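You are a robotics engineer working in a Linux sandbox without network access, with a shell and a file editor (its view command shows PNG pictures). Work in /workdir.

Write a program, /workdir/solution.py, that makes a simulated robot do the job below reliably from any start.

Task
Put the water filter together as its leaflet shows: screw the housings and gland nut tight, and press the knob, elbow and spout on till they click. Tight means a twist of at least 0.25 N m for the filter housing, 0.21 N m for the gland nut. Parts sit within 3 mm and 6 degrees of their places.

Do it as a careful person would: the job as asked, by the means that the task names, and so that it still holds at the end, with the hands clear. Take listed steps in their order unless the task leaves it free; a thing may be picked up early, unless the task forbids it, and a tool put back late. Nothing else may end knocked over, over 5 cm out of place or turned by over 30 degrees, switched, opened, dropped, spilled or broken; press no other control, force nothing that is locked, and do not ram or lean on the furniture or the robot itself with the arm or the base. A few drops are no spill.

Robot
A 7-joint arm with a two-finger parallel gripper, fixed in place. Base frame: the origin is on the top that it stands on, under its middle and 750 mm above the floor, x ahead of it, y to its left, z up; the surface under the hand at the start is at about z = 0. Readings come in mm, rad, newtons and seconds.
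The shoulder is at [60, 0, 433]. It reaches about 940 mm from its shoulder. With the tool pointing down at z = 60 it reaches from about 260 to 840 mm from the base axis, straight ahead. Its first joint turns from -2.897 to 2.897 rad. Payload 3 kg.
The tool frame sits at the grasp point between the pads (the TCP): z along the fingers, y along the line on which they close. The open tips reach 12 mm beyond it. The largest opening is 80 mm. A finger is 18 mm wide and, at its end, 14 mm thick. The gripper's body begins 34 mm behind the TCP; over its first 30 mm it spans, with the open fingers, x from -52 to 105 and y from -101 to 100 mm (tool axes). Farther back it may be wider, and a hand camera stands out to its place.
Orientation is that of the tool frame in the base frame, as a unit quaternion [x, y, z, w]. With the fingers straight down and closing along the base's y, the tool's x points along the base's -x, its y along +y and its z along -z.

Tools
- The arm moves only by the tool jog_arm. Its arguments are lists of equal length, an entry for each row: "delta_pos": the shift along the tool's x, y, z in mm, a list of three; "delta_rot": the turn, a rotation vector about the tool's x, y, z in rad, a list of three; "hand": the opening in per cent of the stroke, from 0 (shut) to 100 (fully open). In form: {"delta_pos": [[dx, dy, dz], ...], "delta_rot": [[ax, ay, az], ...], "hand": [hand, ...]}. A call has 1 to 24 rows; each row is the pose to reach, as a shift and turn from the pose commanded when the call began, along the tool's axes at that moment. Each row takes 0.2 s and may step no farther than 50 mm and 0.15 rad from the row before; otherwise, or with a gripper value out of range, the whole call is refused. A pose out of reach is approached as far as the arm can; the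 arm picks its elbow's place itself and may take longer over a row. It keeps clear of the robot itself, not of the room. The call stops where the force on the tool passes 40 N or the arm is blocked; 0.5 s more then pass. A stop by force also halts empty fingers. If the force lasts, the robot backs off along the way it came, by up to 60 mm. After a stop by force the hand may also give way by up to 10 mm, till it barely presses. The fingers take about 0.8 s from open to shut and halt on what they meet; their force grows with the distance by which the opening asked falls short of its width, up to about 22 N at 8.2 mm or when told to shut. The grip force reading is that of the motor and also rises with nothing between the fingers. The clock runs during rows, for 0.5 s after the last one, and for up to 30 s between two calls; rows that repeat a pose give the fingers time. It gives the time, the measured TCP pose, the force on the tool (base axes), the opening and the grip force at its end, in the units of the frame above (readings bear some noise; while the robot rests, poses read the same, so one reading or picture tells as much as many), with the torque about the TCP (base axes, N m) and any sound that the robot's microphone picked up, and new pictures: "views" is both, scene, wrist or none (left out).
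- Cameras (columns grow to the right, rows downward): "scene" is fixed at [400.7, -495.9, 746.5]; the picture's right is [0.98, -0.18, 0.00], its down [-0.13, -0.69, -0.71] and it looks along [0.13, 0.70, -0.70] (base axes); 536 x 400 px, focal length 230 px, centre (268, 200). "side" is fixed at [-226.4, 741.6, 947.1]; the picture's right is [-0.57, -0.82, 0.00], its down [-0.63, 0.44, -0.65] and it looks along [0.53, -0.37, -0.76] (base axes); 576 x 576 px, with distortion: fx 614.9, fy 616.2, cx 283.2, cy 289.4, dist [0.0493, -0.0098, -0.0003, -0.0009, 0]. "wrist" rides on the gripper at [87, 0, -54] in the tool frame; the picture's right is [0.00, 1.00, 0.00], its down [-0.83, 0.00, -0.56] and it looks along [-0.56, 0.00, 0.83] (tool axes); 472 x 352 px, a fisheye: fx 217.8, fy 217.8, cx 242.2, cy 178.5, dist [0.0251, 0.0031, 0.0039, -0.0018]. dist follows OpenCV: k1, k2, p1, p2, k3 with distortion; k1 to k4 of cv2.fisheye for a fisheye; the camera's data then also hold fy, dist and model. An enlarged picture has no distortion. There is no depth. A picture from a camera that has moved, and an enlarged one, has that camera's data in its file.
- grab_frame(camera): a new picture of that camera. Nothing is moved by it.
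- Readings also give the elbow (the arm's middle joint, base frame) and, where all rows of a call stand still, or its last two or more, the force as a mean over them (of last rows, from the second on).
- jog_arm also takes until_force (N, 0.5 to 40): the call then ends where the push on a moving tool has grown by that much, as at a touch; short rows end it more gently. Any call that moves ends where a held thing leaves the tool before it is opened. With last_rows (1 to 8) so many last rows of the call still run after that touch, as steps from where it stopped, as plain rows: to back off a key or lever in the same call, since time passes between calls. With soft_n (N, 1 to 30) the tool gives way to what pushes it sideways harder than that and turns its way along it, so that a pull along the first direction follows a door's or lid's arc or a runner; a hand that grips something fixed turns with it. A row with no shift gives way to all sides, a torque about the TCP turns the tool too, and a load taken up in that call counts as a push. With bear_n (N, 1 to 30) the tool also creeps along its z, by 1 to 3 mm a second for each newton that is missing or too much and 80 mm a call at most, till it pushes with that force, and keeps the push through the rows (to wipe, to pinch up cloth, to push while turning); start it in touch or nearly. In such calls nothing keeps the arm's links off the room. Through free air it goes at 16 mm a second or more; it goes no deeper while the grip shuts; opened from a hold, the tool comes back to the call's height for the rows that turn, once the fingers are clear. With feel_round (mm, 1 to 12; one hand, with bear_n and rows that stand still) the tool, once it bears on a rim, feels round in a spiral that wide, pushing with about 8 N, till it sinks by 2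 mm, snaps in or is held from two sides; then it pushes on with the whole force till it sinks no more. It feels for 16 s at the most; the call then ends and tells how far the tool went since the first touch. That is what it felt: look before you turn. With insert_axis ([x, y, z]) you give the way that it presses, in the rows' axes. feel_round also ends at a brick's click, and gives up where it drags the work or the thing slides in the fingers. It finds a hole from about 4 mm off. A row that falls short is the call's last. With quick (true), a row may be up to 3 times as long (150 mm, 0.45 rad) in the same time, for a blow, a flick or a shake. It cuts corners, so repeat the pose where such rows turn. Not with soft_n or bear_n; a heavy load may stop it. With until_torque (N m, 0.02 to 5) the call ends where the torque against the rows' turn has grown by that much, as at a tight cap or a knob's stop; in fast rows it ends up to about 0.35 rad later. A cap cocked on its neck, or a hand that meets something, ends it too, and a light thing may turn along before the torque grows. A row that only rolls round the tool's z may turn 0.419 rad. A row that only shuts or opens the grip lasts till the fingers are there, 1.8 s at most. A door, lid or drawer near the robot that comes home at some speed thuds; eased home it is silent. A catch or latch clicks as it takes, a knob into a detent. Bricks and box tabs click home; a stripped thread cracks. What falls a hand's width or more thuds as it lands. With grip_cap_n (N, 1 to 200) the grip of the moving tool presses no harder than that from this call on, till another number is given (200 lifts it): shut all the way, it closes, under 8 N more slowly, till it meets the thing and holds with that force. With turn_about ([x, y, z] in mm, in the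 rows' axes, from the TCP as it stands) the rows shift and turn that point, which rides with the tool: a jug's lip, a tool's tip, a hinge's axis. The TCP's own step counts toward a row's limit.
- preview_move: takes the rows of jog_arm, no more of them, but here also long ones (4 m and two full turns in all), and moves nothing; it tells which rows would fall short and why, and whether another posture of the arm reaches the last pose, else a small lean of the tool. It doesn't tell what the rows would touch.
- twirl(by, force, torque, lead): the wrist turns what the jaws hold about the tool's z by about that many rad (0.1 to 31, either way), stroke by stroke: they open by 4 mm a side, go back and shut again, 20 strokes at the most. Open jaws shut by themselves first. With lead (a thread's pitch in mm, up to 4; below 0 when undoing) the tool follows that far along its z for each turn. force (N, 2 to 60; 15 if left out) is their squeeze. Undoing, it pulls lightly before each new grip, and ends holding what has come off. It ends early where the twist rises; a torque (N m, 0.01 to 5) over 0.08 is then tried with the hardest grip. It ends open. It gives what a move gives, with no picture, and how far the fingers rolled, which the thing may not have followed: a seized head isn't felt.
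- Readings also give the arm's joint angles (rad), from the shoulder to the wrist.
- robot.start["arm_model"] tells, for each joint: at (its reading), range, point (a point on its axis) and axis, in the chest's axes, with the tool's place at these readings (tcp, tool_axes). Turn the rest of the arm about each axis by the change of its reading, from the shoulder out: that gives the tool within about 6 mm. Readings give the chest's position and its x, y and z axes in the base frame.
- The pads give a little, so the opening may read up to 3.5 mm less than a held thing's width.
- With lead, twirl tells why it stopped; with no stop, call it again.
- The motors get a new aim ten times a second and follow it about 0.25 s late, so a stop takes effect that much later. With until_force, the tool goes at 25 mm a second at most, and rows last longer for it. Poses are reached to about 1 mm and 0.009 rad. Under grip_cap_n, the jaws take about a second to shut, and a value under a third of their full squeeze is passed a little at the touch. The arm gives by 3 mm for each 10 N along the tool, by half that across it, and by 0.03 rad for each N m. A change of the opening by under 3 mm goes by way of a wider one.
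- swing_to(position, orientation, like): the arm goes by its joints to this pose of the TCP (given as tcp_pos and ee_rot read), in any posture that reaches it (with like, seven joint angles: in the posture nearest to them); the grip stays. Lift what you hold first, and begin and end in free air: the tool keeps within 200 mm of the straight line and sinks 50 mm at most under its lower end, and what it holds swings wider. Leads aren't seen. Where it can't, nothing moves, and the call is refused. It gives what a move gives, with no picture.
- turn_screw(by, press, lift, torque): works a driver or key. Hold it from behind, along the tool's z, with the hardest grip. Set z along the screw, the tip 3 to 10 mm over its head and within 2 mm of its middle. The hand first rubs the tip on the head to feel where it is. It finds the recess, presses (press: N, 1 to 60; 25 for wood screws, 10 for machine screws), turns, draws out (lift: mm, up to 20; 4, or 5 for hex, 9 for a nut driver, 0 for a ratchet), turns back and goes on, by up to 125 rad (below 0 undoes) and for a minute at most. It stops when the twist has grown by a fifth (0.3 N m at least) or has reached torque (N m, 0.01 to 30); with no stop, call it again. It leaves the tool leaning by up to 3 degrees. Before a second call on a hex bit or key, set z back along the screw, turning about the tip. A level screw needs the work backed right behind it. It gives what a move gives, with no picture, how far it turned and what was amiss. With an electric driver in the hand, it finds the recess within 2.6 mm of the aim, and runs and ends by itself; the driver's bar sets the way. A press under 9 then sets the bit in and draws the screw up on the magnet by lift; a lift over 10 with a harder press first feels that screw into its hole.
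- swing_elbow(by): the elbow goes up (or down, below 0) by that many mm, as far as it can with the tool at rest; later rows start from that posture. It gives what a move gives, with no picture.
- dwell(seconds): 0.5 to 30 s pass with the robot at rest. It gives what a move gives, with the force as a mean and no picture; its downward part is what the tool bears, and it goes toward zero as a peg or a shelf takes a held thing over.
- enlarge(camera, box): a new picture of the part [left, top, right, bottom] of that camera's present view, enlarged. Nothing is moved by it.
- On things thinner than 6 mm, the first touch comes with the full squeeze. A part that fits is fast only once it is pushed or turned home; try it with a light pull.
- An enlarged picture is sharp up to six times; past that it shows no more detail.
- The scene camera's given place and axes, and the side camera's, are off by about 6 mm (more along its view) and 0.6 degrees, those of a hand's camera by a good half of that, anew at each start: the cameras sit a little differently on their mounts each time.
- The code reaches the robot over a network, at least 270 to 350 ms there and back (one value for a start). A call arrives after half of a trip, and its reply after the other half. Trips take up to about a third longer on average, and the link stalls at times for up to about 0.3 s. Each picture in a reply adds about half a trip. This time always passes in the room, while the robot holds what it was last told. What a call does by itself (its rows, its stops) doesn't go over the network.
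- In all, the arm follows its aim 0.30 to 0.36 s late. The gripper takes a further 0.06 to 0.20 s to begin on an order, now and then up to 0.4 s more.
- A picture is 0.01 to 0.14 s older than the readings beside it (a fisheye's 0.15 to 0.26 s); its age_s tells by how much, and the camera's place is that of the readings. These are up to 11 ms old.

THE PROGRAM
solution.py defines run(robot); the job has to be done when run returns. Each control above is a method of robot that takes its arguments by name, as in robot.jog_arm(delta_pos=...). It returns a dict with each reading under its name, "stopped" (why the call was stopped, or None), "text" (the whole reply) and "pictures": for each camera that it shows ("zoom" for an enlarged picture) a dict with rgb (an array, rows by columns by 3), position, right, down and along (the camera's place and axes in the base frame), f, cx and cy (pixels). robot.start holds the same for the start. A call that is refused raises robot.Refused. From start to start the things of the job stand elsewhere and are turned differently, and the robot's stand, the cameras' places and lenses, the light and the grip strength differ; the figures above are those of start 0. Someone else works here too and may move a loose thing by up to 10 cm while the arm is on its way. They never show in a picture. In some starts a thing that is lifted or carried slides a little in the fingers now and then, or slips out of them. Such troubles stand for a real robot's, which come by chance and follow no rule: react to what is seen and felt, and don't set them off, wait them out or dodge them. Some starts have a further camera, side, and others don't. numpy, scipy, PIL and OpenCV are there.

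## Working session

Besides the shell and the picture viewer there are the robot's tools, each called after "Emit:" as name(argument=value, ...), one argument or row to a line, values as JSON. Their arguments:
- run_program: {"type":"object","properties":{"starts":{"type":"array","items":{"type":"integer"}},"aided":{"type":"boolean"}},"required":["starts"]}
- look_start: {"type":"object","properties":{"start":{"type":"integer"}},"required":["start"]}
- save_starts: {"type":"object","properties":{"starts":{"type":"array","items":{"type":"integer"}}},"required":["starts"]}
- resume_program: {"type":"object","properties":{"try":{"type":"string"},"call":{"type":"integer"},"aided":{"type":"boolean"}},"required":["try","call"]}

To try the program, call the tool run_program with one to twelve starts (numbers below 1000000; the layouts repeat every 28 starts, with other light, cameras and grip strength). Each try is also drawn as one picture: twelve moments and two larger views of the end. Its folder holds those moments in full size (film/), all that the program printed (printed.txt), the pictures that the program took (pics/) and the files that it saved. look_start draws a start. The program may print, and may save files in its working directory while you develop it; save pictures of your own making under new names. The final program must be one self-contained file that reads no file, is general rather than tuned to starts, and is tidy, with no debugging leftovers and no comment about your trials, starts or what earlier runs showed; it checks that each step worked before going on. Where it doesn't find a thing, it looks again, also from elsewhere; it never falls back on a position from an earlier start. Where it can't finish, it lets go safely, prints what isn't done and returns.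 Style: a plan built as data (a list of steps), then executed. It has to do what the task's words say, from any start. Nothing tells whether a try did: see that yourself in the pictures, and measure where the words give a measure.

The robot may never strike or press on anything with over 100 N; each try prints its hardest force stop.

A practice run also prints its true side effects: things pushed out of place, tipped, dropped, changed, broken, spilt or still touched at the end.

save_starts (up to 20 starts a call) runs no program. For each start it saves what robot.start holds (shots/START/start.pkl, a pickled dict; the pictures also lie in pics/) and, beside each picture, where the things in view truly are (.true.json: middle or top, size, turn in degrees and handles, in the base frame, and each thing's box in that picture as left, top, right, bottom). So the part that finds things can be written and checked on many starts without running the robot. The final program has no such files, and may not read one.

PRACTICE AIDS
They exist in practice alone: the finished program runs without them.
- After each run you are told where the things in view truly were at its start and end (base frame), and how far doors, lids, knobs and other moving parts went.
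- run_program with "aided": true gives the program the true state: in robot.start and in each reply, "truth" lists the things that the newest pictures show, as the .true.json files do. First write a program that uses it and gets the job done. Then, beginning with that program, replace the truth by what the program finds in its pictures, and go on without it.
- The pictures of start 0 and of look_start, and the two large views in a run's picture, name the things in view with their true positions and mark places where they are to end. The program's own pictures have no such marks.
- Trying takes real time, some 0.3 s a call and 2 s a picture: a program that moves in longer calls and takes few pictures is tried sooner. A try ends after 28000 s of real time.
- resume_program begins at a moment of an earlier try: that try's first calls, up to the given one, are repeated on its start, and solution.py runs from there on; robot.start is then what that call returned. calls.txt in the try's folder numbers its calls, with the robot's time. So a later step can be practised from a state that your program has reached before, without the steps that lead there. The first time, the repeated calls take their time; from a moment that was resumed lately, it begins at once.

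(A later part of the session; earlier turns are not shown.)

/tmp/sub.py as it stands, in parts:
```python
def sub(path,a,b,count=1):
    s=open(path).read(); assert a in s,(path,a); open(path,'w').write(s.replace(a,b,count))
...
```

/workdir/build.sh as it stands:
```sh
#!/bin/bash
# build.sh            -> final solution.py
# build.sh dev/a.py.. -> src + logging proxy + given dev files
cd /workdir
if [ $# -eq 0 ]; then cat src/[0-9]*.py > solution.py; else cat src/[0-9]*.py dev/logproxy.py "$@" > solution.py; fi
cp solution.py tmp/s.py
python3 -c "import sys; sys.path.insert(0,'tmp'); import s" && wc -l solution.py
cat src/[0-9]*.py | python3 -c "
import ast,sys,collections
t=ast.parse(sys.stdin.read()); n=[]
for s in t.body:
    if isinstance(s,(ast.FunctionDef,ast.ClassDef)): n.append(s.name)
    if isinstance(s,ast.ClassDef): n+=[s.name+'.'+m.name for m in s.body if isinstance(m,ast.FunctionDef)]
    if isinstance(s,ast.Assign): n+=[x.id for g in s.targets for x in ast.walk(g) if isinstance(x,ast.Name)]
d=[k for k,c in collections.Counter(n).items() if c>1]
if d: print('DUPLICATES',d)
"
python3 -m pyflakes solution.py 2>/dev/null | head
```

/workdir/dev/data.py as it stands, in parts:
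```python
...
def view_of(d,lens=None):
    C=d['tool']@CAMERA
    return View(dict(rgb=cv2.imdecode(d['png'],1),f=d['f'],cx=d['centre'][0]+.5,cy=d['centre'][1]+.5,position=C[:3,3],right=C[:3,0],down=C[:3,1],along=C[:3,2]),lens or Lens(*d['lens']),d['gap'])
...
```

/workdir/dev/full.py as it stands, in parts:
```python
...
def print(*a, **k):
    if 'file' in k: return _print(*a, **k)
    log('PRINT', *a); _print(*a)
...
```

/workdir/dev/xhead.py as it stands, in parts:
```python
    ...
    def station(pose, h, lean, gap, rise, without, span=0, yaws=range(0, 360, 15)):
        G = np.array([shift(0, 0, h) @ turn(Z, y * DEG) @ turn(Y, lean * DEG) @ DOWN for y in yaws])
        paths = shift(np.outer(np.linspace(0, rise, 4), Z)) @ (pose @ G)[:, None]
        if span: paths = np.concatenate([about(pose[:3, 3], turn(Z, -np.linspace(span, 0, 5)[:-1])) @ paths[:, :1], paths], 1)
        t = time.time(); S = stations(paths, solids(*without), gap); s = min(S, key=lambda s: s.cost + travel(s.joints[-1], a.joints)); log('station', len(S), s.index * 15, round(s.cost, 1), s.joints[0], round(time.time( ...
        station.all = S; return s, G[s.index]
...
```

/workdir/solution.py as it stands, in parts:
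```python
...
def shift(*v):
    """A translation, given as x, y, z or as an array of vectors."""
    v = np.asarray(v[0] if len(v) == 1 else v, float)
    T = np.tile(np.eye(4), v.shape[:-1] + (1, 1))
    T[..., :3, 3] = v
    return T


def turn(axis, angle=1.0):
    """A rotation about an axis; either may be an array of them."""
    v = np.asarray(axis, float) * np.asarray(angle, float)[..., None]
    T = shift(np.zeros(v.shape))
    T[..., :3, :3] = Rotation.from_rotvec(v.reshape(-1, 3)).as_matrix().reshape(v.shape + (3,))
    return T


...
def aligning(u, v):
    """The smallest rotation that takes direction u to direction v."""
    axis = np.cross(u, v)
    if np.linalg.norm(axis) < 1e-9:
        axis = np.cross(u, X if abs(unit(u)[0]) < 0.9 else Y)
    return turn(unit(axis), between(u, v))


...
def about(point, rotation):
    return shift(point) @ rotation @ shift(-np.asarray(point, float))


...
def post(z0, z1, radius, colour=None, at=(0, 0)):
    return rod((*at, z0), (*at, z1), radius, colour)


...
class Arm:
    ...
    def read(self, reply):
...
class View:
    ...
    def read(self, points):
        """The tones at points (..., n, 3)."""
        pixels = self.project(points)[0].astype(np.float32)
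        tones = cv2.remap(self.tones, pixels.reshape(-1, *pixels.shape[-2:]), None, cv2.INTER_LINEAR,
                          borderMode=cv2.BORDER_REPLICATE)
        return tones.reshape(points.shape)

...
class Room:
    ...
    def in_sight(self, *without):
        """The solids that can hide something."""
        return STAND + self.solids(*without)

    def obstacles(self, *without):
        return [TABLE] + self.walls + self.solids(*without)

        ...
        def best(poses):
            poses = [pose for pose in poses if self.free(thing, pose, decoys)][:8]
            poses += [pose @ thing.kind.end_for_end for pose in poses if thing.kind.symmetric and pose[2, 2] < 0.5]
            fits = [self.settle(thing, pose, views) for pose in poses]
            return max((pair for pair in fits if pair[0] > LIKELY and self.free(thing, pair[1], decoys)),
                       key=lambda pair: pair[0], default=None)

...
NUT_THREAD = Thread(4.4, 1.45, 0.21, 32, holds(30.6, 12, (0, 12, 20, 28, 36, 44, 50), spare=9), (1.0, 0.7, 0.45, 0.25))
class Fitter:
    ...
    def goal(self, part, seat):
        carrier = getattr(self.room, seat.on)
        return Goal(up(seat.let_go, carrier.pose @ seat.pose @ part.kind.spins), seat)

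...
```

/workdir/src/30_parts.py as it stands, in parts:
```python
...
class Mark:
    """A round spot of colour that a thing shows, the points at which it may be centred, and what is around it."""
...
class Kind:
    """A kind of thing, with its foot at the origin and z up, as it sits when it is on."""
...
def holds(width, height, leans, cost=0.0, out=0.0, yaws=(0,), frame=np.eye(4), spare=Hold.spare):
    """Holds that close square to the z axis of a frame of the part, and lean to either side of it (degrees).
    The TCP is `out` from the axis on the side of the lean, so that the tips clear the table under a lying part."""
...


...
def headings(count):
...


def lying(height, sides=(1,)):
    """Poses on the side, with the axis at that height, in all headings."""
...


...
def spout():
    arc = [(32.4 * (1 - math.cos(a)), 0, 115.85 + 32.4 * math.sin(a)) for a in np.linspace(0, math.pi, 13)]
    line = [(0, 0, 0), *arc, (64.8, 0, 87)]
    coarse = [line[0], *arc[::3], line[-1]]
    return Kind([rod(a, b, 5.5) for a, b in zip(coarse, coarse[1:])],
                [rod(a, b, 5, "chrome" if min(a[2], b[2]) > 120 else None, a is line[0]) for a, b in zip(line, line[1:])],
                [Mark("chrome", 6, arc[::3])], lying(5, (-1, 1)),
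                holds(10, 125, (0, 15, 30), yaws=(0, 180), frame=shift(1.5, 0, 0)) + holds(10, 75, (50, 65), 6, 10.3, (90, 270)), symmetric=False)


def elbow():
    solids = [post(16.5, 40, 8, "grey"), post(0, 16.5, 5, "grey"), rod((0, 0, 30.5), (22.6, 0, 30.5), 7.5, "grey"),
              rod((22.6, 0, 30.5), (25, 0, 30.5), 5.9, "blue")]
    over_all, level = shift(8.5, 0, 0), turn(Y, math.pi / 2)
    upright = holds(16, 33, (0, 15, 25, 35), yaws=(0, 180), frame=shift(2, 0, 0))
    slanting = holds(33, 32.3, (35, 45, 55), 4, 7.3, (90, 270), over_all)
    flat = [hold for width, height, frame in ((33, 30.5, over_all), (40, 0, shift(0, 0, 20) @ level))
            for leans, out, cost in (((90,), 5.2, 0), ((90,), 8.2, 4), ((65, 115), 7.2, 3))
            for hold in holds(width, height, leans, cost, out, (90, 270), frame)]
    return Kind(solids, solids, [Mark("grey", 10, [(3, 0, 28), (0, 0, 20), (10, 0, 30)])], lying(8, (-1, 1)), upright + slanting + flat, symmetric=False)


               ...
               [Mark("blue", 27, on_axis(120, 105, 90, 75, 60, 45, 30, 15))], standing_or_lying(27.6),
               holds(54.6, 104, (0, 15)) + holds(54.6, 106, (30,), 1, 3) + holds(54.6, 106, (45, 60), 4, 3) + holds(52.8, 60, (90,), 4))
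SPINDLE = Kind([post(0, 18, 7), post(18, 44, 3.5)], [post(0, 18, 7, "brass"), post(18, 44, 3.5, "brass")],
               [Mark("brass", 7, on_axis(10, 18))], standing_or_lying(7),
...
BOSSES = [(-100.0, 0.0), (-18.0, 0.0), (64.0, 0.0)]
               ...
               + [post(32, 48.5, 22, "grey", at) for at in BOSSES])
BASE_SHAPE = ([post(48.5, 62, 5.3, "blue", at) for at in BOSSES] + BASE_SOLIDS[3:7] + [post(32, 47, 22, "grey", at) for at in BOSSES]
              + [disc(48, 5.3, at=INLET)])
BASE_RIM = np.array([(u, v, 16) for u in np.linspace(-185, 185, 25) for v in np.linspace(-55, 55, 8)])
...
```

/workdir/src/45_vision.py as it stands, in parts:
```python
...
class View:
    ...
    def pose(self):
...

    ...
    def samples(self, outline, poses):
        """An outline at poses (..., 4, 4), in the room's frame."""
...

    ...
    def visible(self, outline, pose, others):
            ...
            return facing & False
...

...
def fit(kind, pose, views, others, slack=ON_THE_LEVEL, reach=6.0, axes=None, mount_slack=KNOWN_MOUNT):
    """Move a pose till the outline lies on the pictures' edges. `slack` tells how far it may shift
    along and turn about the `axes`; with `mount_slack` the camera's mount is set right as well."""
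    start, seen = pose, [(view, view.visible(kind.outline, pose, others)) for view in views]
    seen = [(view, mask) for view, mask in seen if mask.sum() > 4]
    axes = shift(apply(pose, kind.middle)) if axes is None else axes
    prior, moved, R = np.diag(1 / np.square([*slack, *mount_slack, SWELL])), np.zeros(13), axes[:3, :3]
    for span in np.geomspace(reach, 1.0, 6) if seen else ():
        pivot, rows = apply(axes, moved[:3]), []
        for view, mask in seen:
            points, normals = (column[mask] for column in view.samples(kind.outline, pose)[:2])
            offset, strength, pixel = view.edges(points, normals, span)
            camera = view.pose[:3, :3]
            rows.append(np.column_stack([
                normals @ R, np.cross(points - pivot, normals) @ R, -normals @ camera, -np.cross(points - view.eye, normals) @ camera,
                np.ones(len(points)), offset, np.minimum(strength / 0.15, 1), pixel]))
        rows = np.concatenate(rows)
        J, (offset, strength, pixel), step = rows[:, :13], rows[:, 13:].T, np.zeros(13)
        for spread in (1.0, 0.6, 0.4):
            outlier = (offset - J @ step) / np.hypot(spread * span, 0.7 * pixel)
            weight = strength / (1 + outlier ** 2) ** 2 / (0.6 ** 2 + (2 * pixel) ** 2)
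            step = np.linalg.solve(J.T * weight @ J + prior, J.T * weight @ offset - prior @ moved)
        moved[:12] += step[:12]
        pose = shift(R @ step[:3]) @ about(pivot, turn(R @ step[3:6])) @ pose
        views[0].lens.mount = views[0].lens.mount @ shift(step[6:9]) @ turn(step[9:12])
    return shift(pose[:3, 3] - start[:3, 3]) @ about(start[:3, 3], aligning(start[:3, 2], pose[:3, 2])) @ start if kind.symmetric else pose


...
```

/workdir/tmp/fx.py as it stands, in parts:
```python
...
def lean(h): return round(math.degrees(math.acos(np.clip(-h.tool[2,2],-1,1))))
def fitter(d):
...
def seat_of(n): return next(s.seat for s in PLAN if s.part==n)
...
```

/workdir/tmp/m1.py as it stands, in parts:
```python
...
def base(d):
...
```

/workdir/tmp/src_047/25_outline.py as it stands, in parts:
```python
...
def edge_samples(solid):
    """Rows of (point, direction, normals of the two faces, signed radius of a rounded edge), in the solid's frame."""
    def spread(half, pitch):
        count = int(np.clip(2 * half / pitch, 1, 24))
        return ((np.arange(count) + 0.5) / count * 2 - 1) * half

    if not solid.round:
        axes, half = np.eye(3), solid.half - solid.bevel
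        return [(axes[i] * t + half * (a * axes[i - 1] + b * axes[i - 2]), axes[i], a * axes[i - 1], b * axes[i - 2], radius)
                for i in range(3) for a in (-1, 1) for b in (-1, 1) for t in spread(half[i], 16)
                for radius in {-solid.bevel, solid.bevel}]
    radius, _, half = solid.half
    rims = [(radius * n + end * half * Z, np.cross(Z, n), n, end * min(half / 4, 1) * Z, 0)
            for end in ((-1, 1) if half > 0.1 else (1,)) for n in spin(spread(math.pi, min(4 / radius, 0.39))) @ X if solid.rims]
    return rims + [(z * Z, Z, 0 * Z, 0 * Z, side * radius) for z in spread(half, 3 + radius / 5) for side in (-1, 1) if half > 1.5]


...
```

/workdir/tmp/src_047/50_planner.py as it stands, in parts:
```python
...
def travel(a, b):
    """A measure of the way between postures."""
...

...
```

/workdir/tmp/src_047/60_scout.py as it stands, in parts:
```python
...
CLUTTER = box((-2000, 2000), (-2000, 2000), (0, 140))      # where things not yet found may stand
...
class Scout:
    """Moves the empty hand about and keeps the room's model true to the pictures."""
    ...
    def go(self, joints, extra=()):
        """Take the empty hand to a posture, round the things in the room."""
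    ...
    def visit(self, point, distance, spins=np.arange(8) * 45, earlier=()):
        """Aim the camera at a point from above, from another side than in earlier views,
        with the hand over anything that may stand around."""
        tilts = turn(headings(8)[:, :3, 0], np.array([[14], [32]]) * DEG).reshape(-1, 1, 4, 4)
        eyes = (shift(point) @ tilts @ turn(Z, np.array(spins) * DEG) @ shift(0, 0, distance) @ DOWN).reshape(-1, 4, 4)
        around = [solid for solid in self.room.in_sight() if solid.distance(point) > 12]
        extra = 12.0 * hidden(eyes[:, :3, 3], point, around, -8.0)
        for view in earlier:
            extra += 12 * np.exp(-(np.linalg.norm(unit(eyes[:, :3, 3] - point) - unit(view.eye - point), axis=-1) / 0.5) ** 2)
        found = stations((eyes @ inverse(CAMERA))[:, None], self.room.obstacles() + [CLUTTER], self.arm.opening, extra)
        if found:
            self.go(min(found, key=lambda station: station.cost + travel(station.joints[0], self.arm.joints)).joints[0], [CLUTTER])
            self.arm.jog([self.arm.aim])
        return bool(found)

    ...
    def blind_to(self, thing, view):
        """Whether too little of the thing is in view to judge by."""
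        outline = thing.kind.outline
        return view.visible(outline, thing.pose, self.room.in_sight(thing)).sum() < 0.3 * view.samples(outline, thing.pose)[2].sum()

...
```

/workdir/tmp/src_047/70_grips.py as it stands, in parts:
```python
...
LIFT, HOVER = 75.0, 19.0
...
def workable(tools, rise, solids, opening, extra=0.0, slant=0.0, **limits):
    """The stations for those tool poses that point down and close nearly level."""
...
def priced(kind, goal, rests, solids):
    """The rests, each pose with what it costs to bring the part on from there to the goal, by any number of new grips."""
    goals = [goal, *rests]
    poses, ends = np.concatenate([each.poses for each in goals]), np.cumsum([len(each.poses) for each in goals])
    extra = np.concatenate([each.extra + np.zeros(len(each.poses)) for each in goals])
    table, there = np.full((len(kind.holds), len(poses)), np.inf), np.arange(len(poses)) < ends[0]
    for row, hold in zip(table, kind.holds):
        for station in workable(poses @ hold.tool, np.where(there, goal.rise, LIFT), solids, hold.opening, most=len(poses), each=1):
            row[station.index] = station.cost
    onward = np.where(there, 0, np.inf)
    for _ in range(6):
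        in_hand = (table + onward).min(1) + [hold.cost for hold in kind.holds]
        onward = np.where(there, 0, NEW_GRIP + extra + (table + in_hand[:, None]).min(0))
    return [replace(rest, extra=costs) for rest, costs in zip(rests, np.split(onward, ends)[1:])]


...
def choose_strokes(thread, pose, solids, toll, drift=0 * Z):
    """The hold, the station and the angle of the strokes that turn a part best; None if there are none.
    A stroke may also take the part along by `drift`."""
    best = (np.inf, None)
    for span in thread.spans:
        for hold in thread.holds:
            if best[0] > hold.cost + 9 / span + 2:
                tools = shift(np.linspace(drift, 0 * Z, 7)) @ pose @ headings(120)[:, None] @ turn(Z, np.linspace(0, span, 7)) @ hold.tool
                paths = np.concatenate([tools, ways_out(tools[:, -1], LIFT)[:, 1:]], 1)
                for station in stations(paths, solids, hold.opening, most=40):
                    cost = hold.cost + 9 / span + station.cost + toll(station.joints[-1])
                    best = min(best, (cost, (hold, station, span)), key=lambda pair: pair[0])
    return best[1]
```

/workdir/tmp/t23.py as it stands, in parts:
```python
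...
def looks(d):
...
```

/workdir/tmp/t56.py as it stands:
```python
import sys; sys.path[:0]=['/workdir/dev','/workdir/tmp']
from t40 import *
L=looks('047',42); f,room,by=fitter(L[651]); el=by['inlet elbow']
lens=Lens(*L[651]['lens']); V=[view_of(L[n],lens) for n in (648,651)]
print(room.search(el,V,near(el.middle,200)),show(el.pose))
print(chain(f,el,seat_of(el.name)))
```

```bash
cd /workdir && cat src/40_arm.py src/50_planner.py
```

```text
# ---------------------------------------------------------------- driving the arm

class Arm:
    """The robot's controls in terms of poses. `pose` is the measured one, `aim` the commanded one."""

    def __init__(self, robot):
        self.robot, self.opening, self.sounds = robot, STROKE, []
        self.read(robot.start)

    def listen(self, reply):
        self.sounds += [line for line in reply.get("text", "").splitlines() if line.startswith("heard")]

    def read(self, reply):
        self.listen(reply)
        self.pose = shift(reply["tcp_pos"])
        self.pose[:3, :3] = Rotation.from_quat(reply["ee_rot"]).as_matrix()
        self.aim = self.pose
        self.joints = np.array(reply["joint angles"], float)
        self.force, self.moment = np.array(reply["wrist_force"], float), np.array(reply["moment"], float)
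        self.gap, self.stopped, self.text = reply["finger_gap"], reply.get("stopped") or "", reply.get("text", "")

    def jog(self, poses, openings=None, **options):
        """Pass through the poses, a row for each; tells whether all of them were run."""
        openings = np.minimum(openings or [self.opening] * len(poses), STROKE)
        for first in range(0, len(poses), 24):
            origin, hands = self.aim, openings[first:first + 24]
            rows = inverse(origin) @ np.array(poses[first:first + 24])
            shifts, turns = rows[:, :3, 3].round(1), rotvec(rows).round(3)
            batch = origin @ shift(shifts) @ turn(turns)
            self.read(self.robot.jog_arm(delta_pos=shifts.tolist(), delta_rot=turns.tolist(),
                                         hand=(100 * hands / STROKE).tolist(), **options))
            self.opening = float(hands[-1])
            if self.stopped or "out of reach" in self.text:
                if "row's line" in self.text:
                    way = np.concatenate([blend(a, b, np.linspace(0, 1, 60)) for a, b in zip([origin, *batch], batch)])
                    self.aim = way[np.argmin(apart(way, self.pose))]
                return False
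            if "bear_n" not in options:
                self.aim = batch[-1]
        return True

    def line(self, target, pace=25.0, rest=0, **options):
        """Go straight to a pose at `pace` mm a row, and rest there for some rows."""
        return self.jog(stride(self.aim, target, pace) + [target] * rest, **options)

    def rise(self, height):
        """Go straight up; where that is barred low down, draw back along the fingers first."""
        top = self.aim[2, 3] + height
        if not self.line(up(height, self.aim), 12, rest=1) and self.aim[2, 3] < top - 30:
            self.line(self.aim @ shift(0, 0, -20), 4, until_force=8)
            self.line(up(top - self.aim[2, 3], self.aim), 12, rest=1)

    def fingers(self, opening):
        self.jog([self.aim], [opening])

    def swing(self, joints):
        """Go to a posture along a straight line of the joints; tells whether it got there."""
        tool = link_frames(joints)[7]
        try:
            self.read(self.robot.swing_to(position=tool[:3, 3].tolist(), like=joints.tolist(),
                                          orientation=Rotation.from_matrix(tool[:3, :3]).as_quat().tolist()))
        except self.robot.Refused:
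            return self.jog(stride(self.aim, self.pose) + list(rows_along(self.joints, [joints])))
        if not self.stopped:
            self.aim = tool
        return not self.stopped


def stride(start, goal, pace=25.0):
    """Rows on the straight way between two poses."""
    step = inverse(start) @ goal
    count = math.ceil(max(np.linalg.norm(step[:3, 3]) / pace, np.linalg.norm(rotvec(step)) / 0.12, 1))
    return list(blend(start, goal, np.arange(1, count + 1) / count))


# ---------------------------------------------------------------- planning postures and ways

LOW_CLUTTER = box((-2000, 2000), (-2000, 2000), (-500, 70))      # where unknown things may stand


@dataclass
class Station:
    """A short path of the tool, from where it works out to free air, with joints for each pose."""
    index: int
    poses: np.ndarray
    joints: np.ndarray
    cost: float


def posture_cost(q, solids, balls):
    """How cramped each posture is; infinite where it may not be taken."""
    cost = np.full(len(q), np.inf)
    valid = joint_room(q) > 0.03
    if valid.any():
        q = q[valid]
        room, own = arm_gaps(q, solids, balls)
        room = room.min(-1)
        tight = (6 * np.exp(-(room - 12) / 12) + 6 * np.exp(-(own - 7) / 10) + 4 * np.exp(-joint_room(q) / 0.12)
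                 + 6 * np.exp(-joint_room(q) / 0.04) + 3 * np.exp(-(q[:, 3] - 0.6) / 0.2) + q[:, 2] ** 2 * (0.8 + 2 * np.exp(-np.abs(q[:, 1]) / 0.15)))
        cost[valid] = np.where((room > 12) & (own > 7), tight, np.inf)
    return cost


def hand_cost(poses, solids, gap):
    """How cramped the hand is at each pose; infinite where it would touch."""
    balls, body = hand_balls(gap), len(HAND_BALLS)
    centres = apply(poses, balls[:, :3])
    back = gaps(centres[:, :body], balls[:body, 3], solids + STAND[:2])
    tips = gaps(centres[:, body:], balls[body:, 3], solids + [ROUND_PLATE, STAND[1]])
    cost = (8 * np.exp(-(back - 3) / 5) + 3 * np.exp(-tips / 3)).sum(-1)
    return np.where((back.min(-1) > 3) & (tips.min(-1) > 0.3), cost, np.inf)


def ranks(groups):
    """For each entry, how many entries of the same group come before it."""
    order = np.argsort(groups, kind="stable")
    return (np.arange(len(groups)) - np.searchsorted(groups[order], groups[order]))[np.argsort(order)]


def stations(paths, solids, gap, extra=0.0, most=160, each=160):
    """The best ways for the arm to run any of the paths (n, k, 4, 4), cheapest first: so many at most, in all and for each."""
    cost = np.zeros(len(paths)) + extra
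    for poses in (paths[:, :1], paths):
        free = np.flatnonzero(np.isfinite(cost))
        if len(free):
            cost[free] += hand_cost(poses[free].reshape(-1, 4, 4), solids, gap).reshape(len(free), -1).max(-1) / 2
    free = np.flatnonzero(np.isfinite(cost))
    if not len(free):
        return []
    balls = hand_balls(gap)[::3]
    q, index = postures(paths[free, 0], int(np.clip(900 // len(free), 24, 120)))
    index = free[index]
    track, worst = q[:, None], posture_cost(q, solids, balls)
    for k in range(1, paths.shape[1] + 1):
        total, spare = worst + cost[index], 4 if k < paths.shape[1] else 1
        keep = np.argsort(total)[:np.isfinite(total).sum()]
        keep = keep[ranks(index[keep]) < spare * each][:spare * most]
        track, worst, index = track[keep], worst[keep], index[keep]
        if k < paths.shape[1] and len(keep):
            track = np.concatenate([track, follow(track[:, -1], paths[index, k])[:, None]], 1)
            worst = np.maximum(worst, posture_cost(track[:, -1], solids, balls))
    return [Station(i, paths[i], joints, c + cost[i]) for i, joints, c in zip(index, track, worst)]


def travel(a, b):
    """A measure of the way between postures."""
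    return np.linalg.norm(a - b, axis=-1)


def route(start, goal, solids, balls, rng):
    """Postures to pass through from start to goal, along straight lines of the joints; None if there are none."""
    def slack(q):
        hand = gaps(apply(link_frames(q)[:, 7], balls[:, :3]), balls[:, 3], solids + STAND[:2] + [LOW_CLUTTER])
        return np.column_stack([hand, *arm_gaps(q, solids, balls)])

    ends = np.array([start, goal])
    given = slack(ends) - 1.5
    wanted = np.append(np.full(given.shape[1] - 1, 28), 16)

    def clear(q):
        grown = given + 30 * travel(q[:, None], ends)[..., None]
        return (slack(q) > np.minimum(grown.min(1), wanted)).all(-1)

    def joined(a, b):
        q = np.linspace(a, b, int(travel(a, b) / 0.03) + 9)[1:]
        return clear(q[4::8]).all() and clear(q).all()

    if joined(start, goal):
        return [goal]
    for spread in (0.35, 0.7, 1.2):
        share = np.clip(rng.uniform(-0.3, 1.3, (700, 1)), 0, 1)
        q = start + share * (goal - start) + rng.normal(0, spread, (700, 7)) * rng.uniform(0.2, 1, (700, 1))
        q = np.clip(q, LOW + 0.1, HIGH - 0.1)
        nodes = np.concatenate([ends, q[clear(q)][:160]])
        toll = 0.3 + np.maximum(link_frames(nodes)[:, 7, 2, 3] - 250, 0) / 250
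        rest = 1.6 * travel(nodes, goal)
        queue, parent, tests = [(0.0, 0.0, 0, 0)], {}, 0
        while queue and tests < 500:
            _, spent, node, before = heapq.heappop(queue)
            tests += node not in parent
            if node in parent or (node and not joined(nodes[before], nodes[node])):
                continue
            parent[node] = before
            if node == 1:
                way = [1]
                while parent[way[0]]:
                    way.insert(0, parent[way[0]])
                return list(nodes[way])
            for other, cost in enumerate(spent + travel(nodes, nodes[node]) + toll):
                heapq.heappush(queue, (cost + rest[other], cost, other, node))
    return None


def legs(start, goal):
    """Split a line of the joints into legs along which the tool keeps near its chord."""
    tool = link_frames(np.linspace(start, goal, 9))[:, 7, :3, 3]
    bow = np.linalg.norm(tool - np.linspace(tool[0], tool[-1], 9), axis=-1).max()
    if bow < 110 and tool[:, 2].min() > min(tool[0, 2], tool[-1, 2]) - 30:
        return [goal]
    middle = (start + goal) / 2
    return legs(start, middle) + legs(middle, goal)


def rows_along(start, way):
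    """Tool poses, close enough to be rows, along the joint lines from start through the way."""
    q = np.concatenate([np.linspace(a, b, 40) for a, b in zip([start, *way], way)])
    poses = link_frames(q)[:, 7]
    steps = np.maximum(apart(poses[:-1], poses[1:], 250) / 30, np.abs(np.diff(q, axis=0)).max(-1) / 0.13)
    done = np.concatenate([[0], np.cumsum(steps)])
    marks = np.linspace(0, done[-1], int(done[-1]) + 2)[1:]
    return link_frames(np.stack([np.interp(marks, done, column) for column in q.T], -1))[:, 7]


@dataclass
class Carry:
    """Rows that take a held part from over one station to over another."""
    cost: float
    pick: Station
    rows: np.ndarray
    place: Station


def carrying(picks, place, solids, balls, rng):
    """The best carry to a place from any of the picks, which differ only in the arm's posture; None if there is none.
    A jogged arm chooses its own elbow, so each posture is followed along the rows."""
    way = route(picks[0].joints[-1], place.joints[-1], solids, balls, rng)
    if way is None:
        return None
    rows, q = rows_along(picks[0].joints[-1], way), np.array([pick.joints[-1] for pick in picks])
    track = np.array([q := follow(q, pose) for pose in [*rows, *place.poses[::-1]]])
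    cramp = posture_cost(track.reshape(-1, 7), solids, balls[::3]).reshape(len(track), -1)
    costs = (place.cost - posture_cost(place.joints, solids, balls[::3]).max() + cramp[len(rows):].max(0)
             + 0.5 * cramp[:len(rows)].max(0) + 0.05 * len(rows) + [pick.cost for pick in picks])
    return Carry(costs.min(), picks[costs.argmin()], rows, place) if np.isfinite(costs.min()) else None


def unlike(postures, costs, count):
    """The indices of the cheapest few postures that differ well from one another."""
    chosen, costs = [], np.array(costs, float)
    while len(chosen) < count and np.isfinite(costs).any():
        chosen.append(costs.argmin())
        costs[travel(postures, postures[chosen[-1]]) < 0.9] = np.inf
    return chosen
```

```bash
cd /workdir && sed -i '1i\\' src/20_kinematics.py && head -4 src/20_kinematics.py && ./build.sh && awk 'length>130{print FILENAME": "FNR": "length}' src/*.py; python3 - <<'E'
import ast,re,collections
s=open('/workdir/solution.py').read(); t=ast.parse(s)
names=[n.name for n in ast.walk(t) if isinstance(n,(ast.FunctionDef,ast.ClassDef))]+[x.id for n in t.body if isinstance(n,ast.Assign) for g in n.targets for x in ast.walk(g) if isinstance(x,ast.Name)]
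print('unused',[n for n in names if len(re.findall(r'\b'+n+r'\b',s))<2])
print(re.findall(r'\n\n\n\n+',s))
E
grep -n -i -E "start [0-9]|trial|tried|earlier run|debug|truth|open\(" solution.py
```

```text
# ---------------------------------------------------------------- the robot's shape and joints

2092 solution.py
src/25_outline.py: 48: 131
src/30_parts.py: 118: 146
src/30_parts.py: 130: 153
src/30_parts.py: 138: 136
src/30_parts.py: 164: 133
src/45_vision.py: 156: 134
src/45_vision.py: 167: 139
src/50_planner.py: 26: 151
src/60_scout.py: 60: 131
src/60_scout.py: 149: 132
src/70_grips.py: 124: 132
src/70_grips.py: 174: 138
unused ['__post_init__']
[]
22:    """An action did not work; the step may be tried again."""
1490:    untried, queue, best = list(part.kind.holds if goal.holds is None else goal.holds), [], None
1492:        while untried and untried[0].cost + 7 < min([np.inf if best is None else best.cost] + [option[0] for option in queue]):
1493:            queue = sorted(queue + options(untried.pop(0)), key=lambda option: option[0])
2069:    for tried in range(1, TRIES + 1):
2071:            for carrier in (fitter.room.base, fitter.room.board) if tried > 1 else ():
2077:    raise Trouble(f"the {step.part} has been tried {TRIES} times")
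```

```bash
cd /workdir && python3 - <<'E'
import sys; sys.path.insert(0,'dev')
from sub import sub
import ast
before=ast.dump(ast.parse(open('solution.py').read()))
sub('src/25_outline.py',"""    return rims + [(z * Z, Z, 0 * Z, 0 * Z, side * radius) for z in spread(half, 3 + radius / 5) for side in (-1, 1) if half > 1.5]""",
"""    return rims + [(z * Z, Z, 0 * Z, 0 * Z, side * radius)
                   for z in spread(half, 3 + radius / 5) for side in (-1, 1) if half > 1.5]""")
sub('src/30_parts.py',"""frame=shift(1.5, 0, 0)) + holds(10, 75, (50, 65), 6, 10.3, (90, 270)), symmetric=False)""",
"""frame=shift(1.5, 0, 0))
                + holds(10, 75, (50, 65), 6, 10.3, (90, 270)), symmetric=False)""")
sub('src/30_parts.py',"""    return Kind(solids, solids, [Mark("grey", 10, [(3, 0, 28), (0, 0, 20), (10, 0, 30)])], lying(8, (-1, 1)), upright""",
"""    return Kind(solids, solids, [Mark("grey", 10, [(3, 0, 28), (0, 0, 20), (10, 0, 30)])], lying(8, (-1, 1)),
                upright""")
sub('src/30_parts.py',"""holds(54.6, 106, (45, 60), 4, 3) + holds(52.8""","""holds(54.6, 106, (45, 60), 4, 3)
               + holds(52.8""")
sub('src/30_parts.py',"""BASE_SOLIDS[3:7] + [post(32, 47, 22, "grey", at) for at in BOSSES]
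              + [disc""","""BASE_SOLIDS[3:7]
              + [post(32, 47, 22, "grey", at) for at in BOSSES] + [disc""")
sub('src/45_vision.py',"""                normals @ R, np.cross(points - pivot, normals) @ R, -normals @ camera, -np.cross(points - view.eye, normals) @ camera,
""","""                normals @ R, np.cross(points - pivot, normals) @ R,
                -normals @ camera, -np.cross(points - view.eye, normals) @ camera,
""")
sub('src/45_vision.py',"""    return shift(pose[:3, 3] - start[:3, 3]) @ about(start[:3, 3], aligning(start[:3, 2], pose[:3, 2])) @ start if kind.symmetric else pose""",
"""    if kind.symmetric:
        return shift(pose[:3, 3] - start[:3, 3]) @ about(start[:3, 3], aligning(start[:3, 2], pose[:3, 2])) @ start
    return pose""")
sub('src/50_planner.py',"""3 * np.exp(-(q[:, 3] - 0.6) / 0.2) + q[:, 2] ** 2""","""3 * np.exp(-(q[:, 3] - 0.6) / 0.2)
                 + q[:, 2] ** 2""")
sub('src/60_scout.py',"""            self.go(min(found, key=lambda station: station.cost + travel(station.joints[0], self.arm.joints)).joints[0], [CLUTTER])""",
"""            best = min(found, key=lambda station: station.cost + travel(station.joints[0], self.arm.joints))
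            self.go(best.joints[0], [CLUTTER])""")
sub('src/60_scout.py',"""        outline = thing.kind.outline
        return view.visible(outline, thing.pose, self.room.in_sight(thing)).sum() < 0.3 * view.samples(outline, thing.pose)[2].sum()""",
"""        outline, others = thing.kind.outline, self.room.in_sight(thing)
        return view.visible(outline, thing.pose, others).sum() < 0.3 * view.samples(outline, thing.pose)[2].sum()""")
sub('src/70_grips.py',"""        for station in workable(poses @ hold.tool, np.where(there, goal.rise, LIFT), solids, hold.opening, most=len(poses), each=1):""",
"""        for station in workable(poses @ hold.tool, rises, solids, hold.opening, most=len(poses), each=1):""")
sub('src/70_grips.py',"""    for row, hold in zip(table, kind.holds):""","""    rises = np.where(there, goal.rise, LIFT)
    for row, hold in zip(table, kind.holds):""")
sub('src/70_grips.py',"""                tools = shift(np.linspace(drift, 0 * Z, 7)) @ pose @ headings(120)[:, None] @ turn(Z, np.linspace(0, span, 7)) @ hold.tool
""","""                turns = headings(120)[:, None] @ turn(Z, np.linspace(0, span, 7))
                tools = shift(np.linspace(drift, 0 * Z, 7)) @ pose @ turns @ hold.tool
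""")
E
./build.sh && awk 'length>130{print FILENAME": "FNR": "length}' src/*.py; python3 tmp/t56.py; python3 - <<'E'
import sys; sys.path[:0]=['/workdir/dev','/workdir/tmp']
from fx import *
L=looks('047',44); k=[k for k in sorted(L) if L[k]['step']=='gland nut'][-1]; f,room,by=fitter(L[k]); p=by['gland nut']
s=choose_strokes(NUT_THREAD,room.base.pose@seat_of(p.name).pose,room.obstacles(p),f.toll); print(lean(s[0]),s[1].cost,s[2])
print(Scout.blind_to(type('S',(),{'room':room})(),p,view_of(L[k])))
E
```

```text
2103 solution.py
True (418.4,145.1,8.0) yaw -89.7 tilt 90
90w10>table[433, 290]h-30y-1z-0 c182 17s | 65w33>base[263, 221]h90y0z1 c33 17s | DONE
20 6.007307153550476 1.0
False
```

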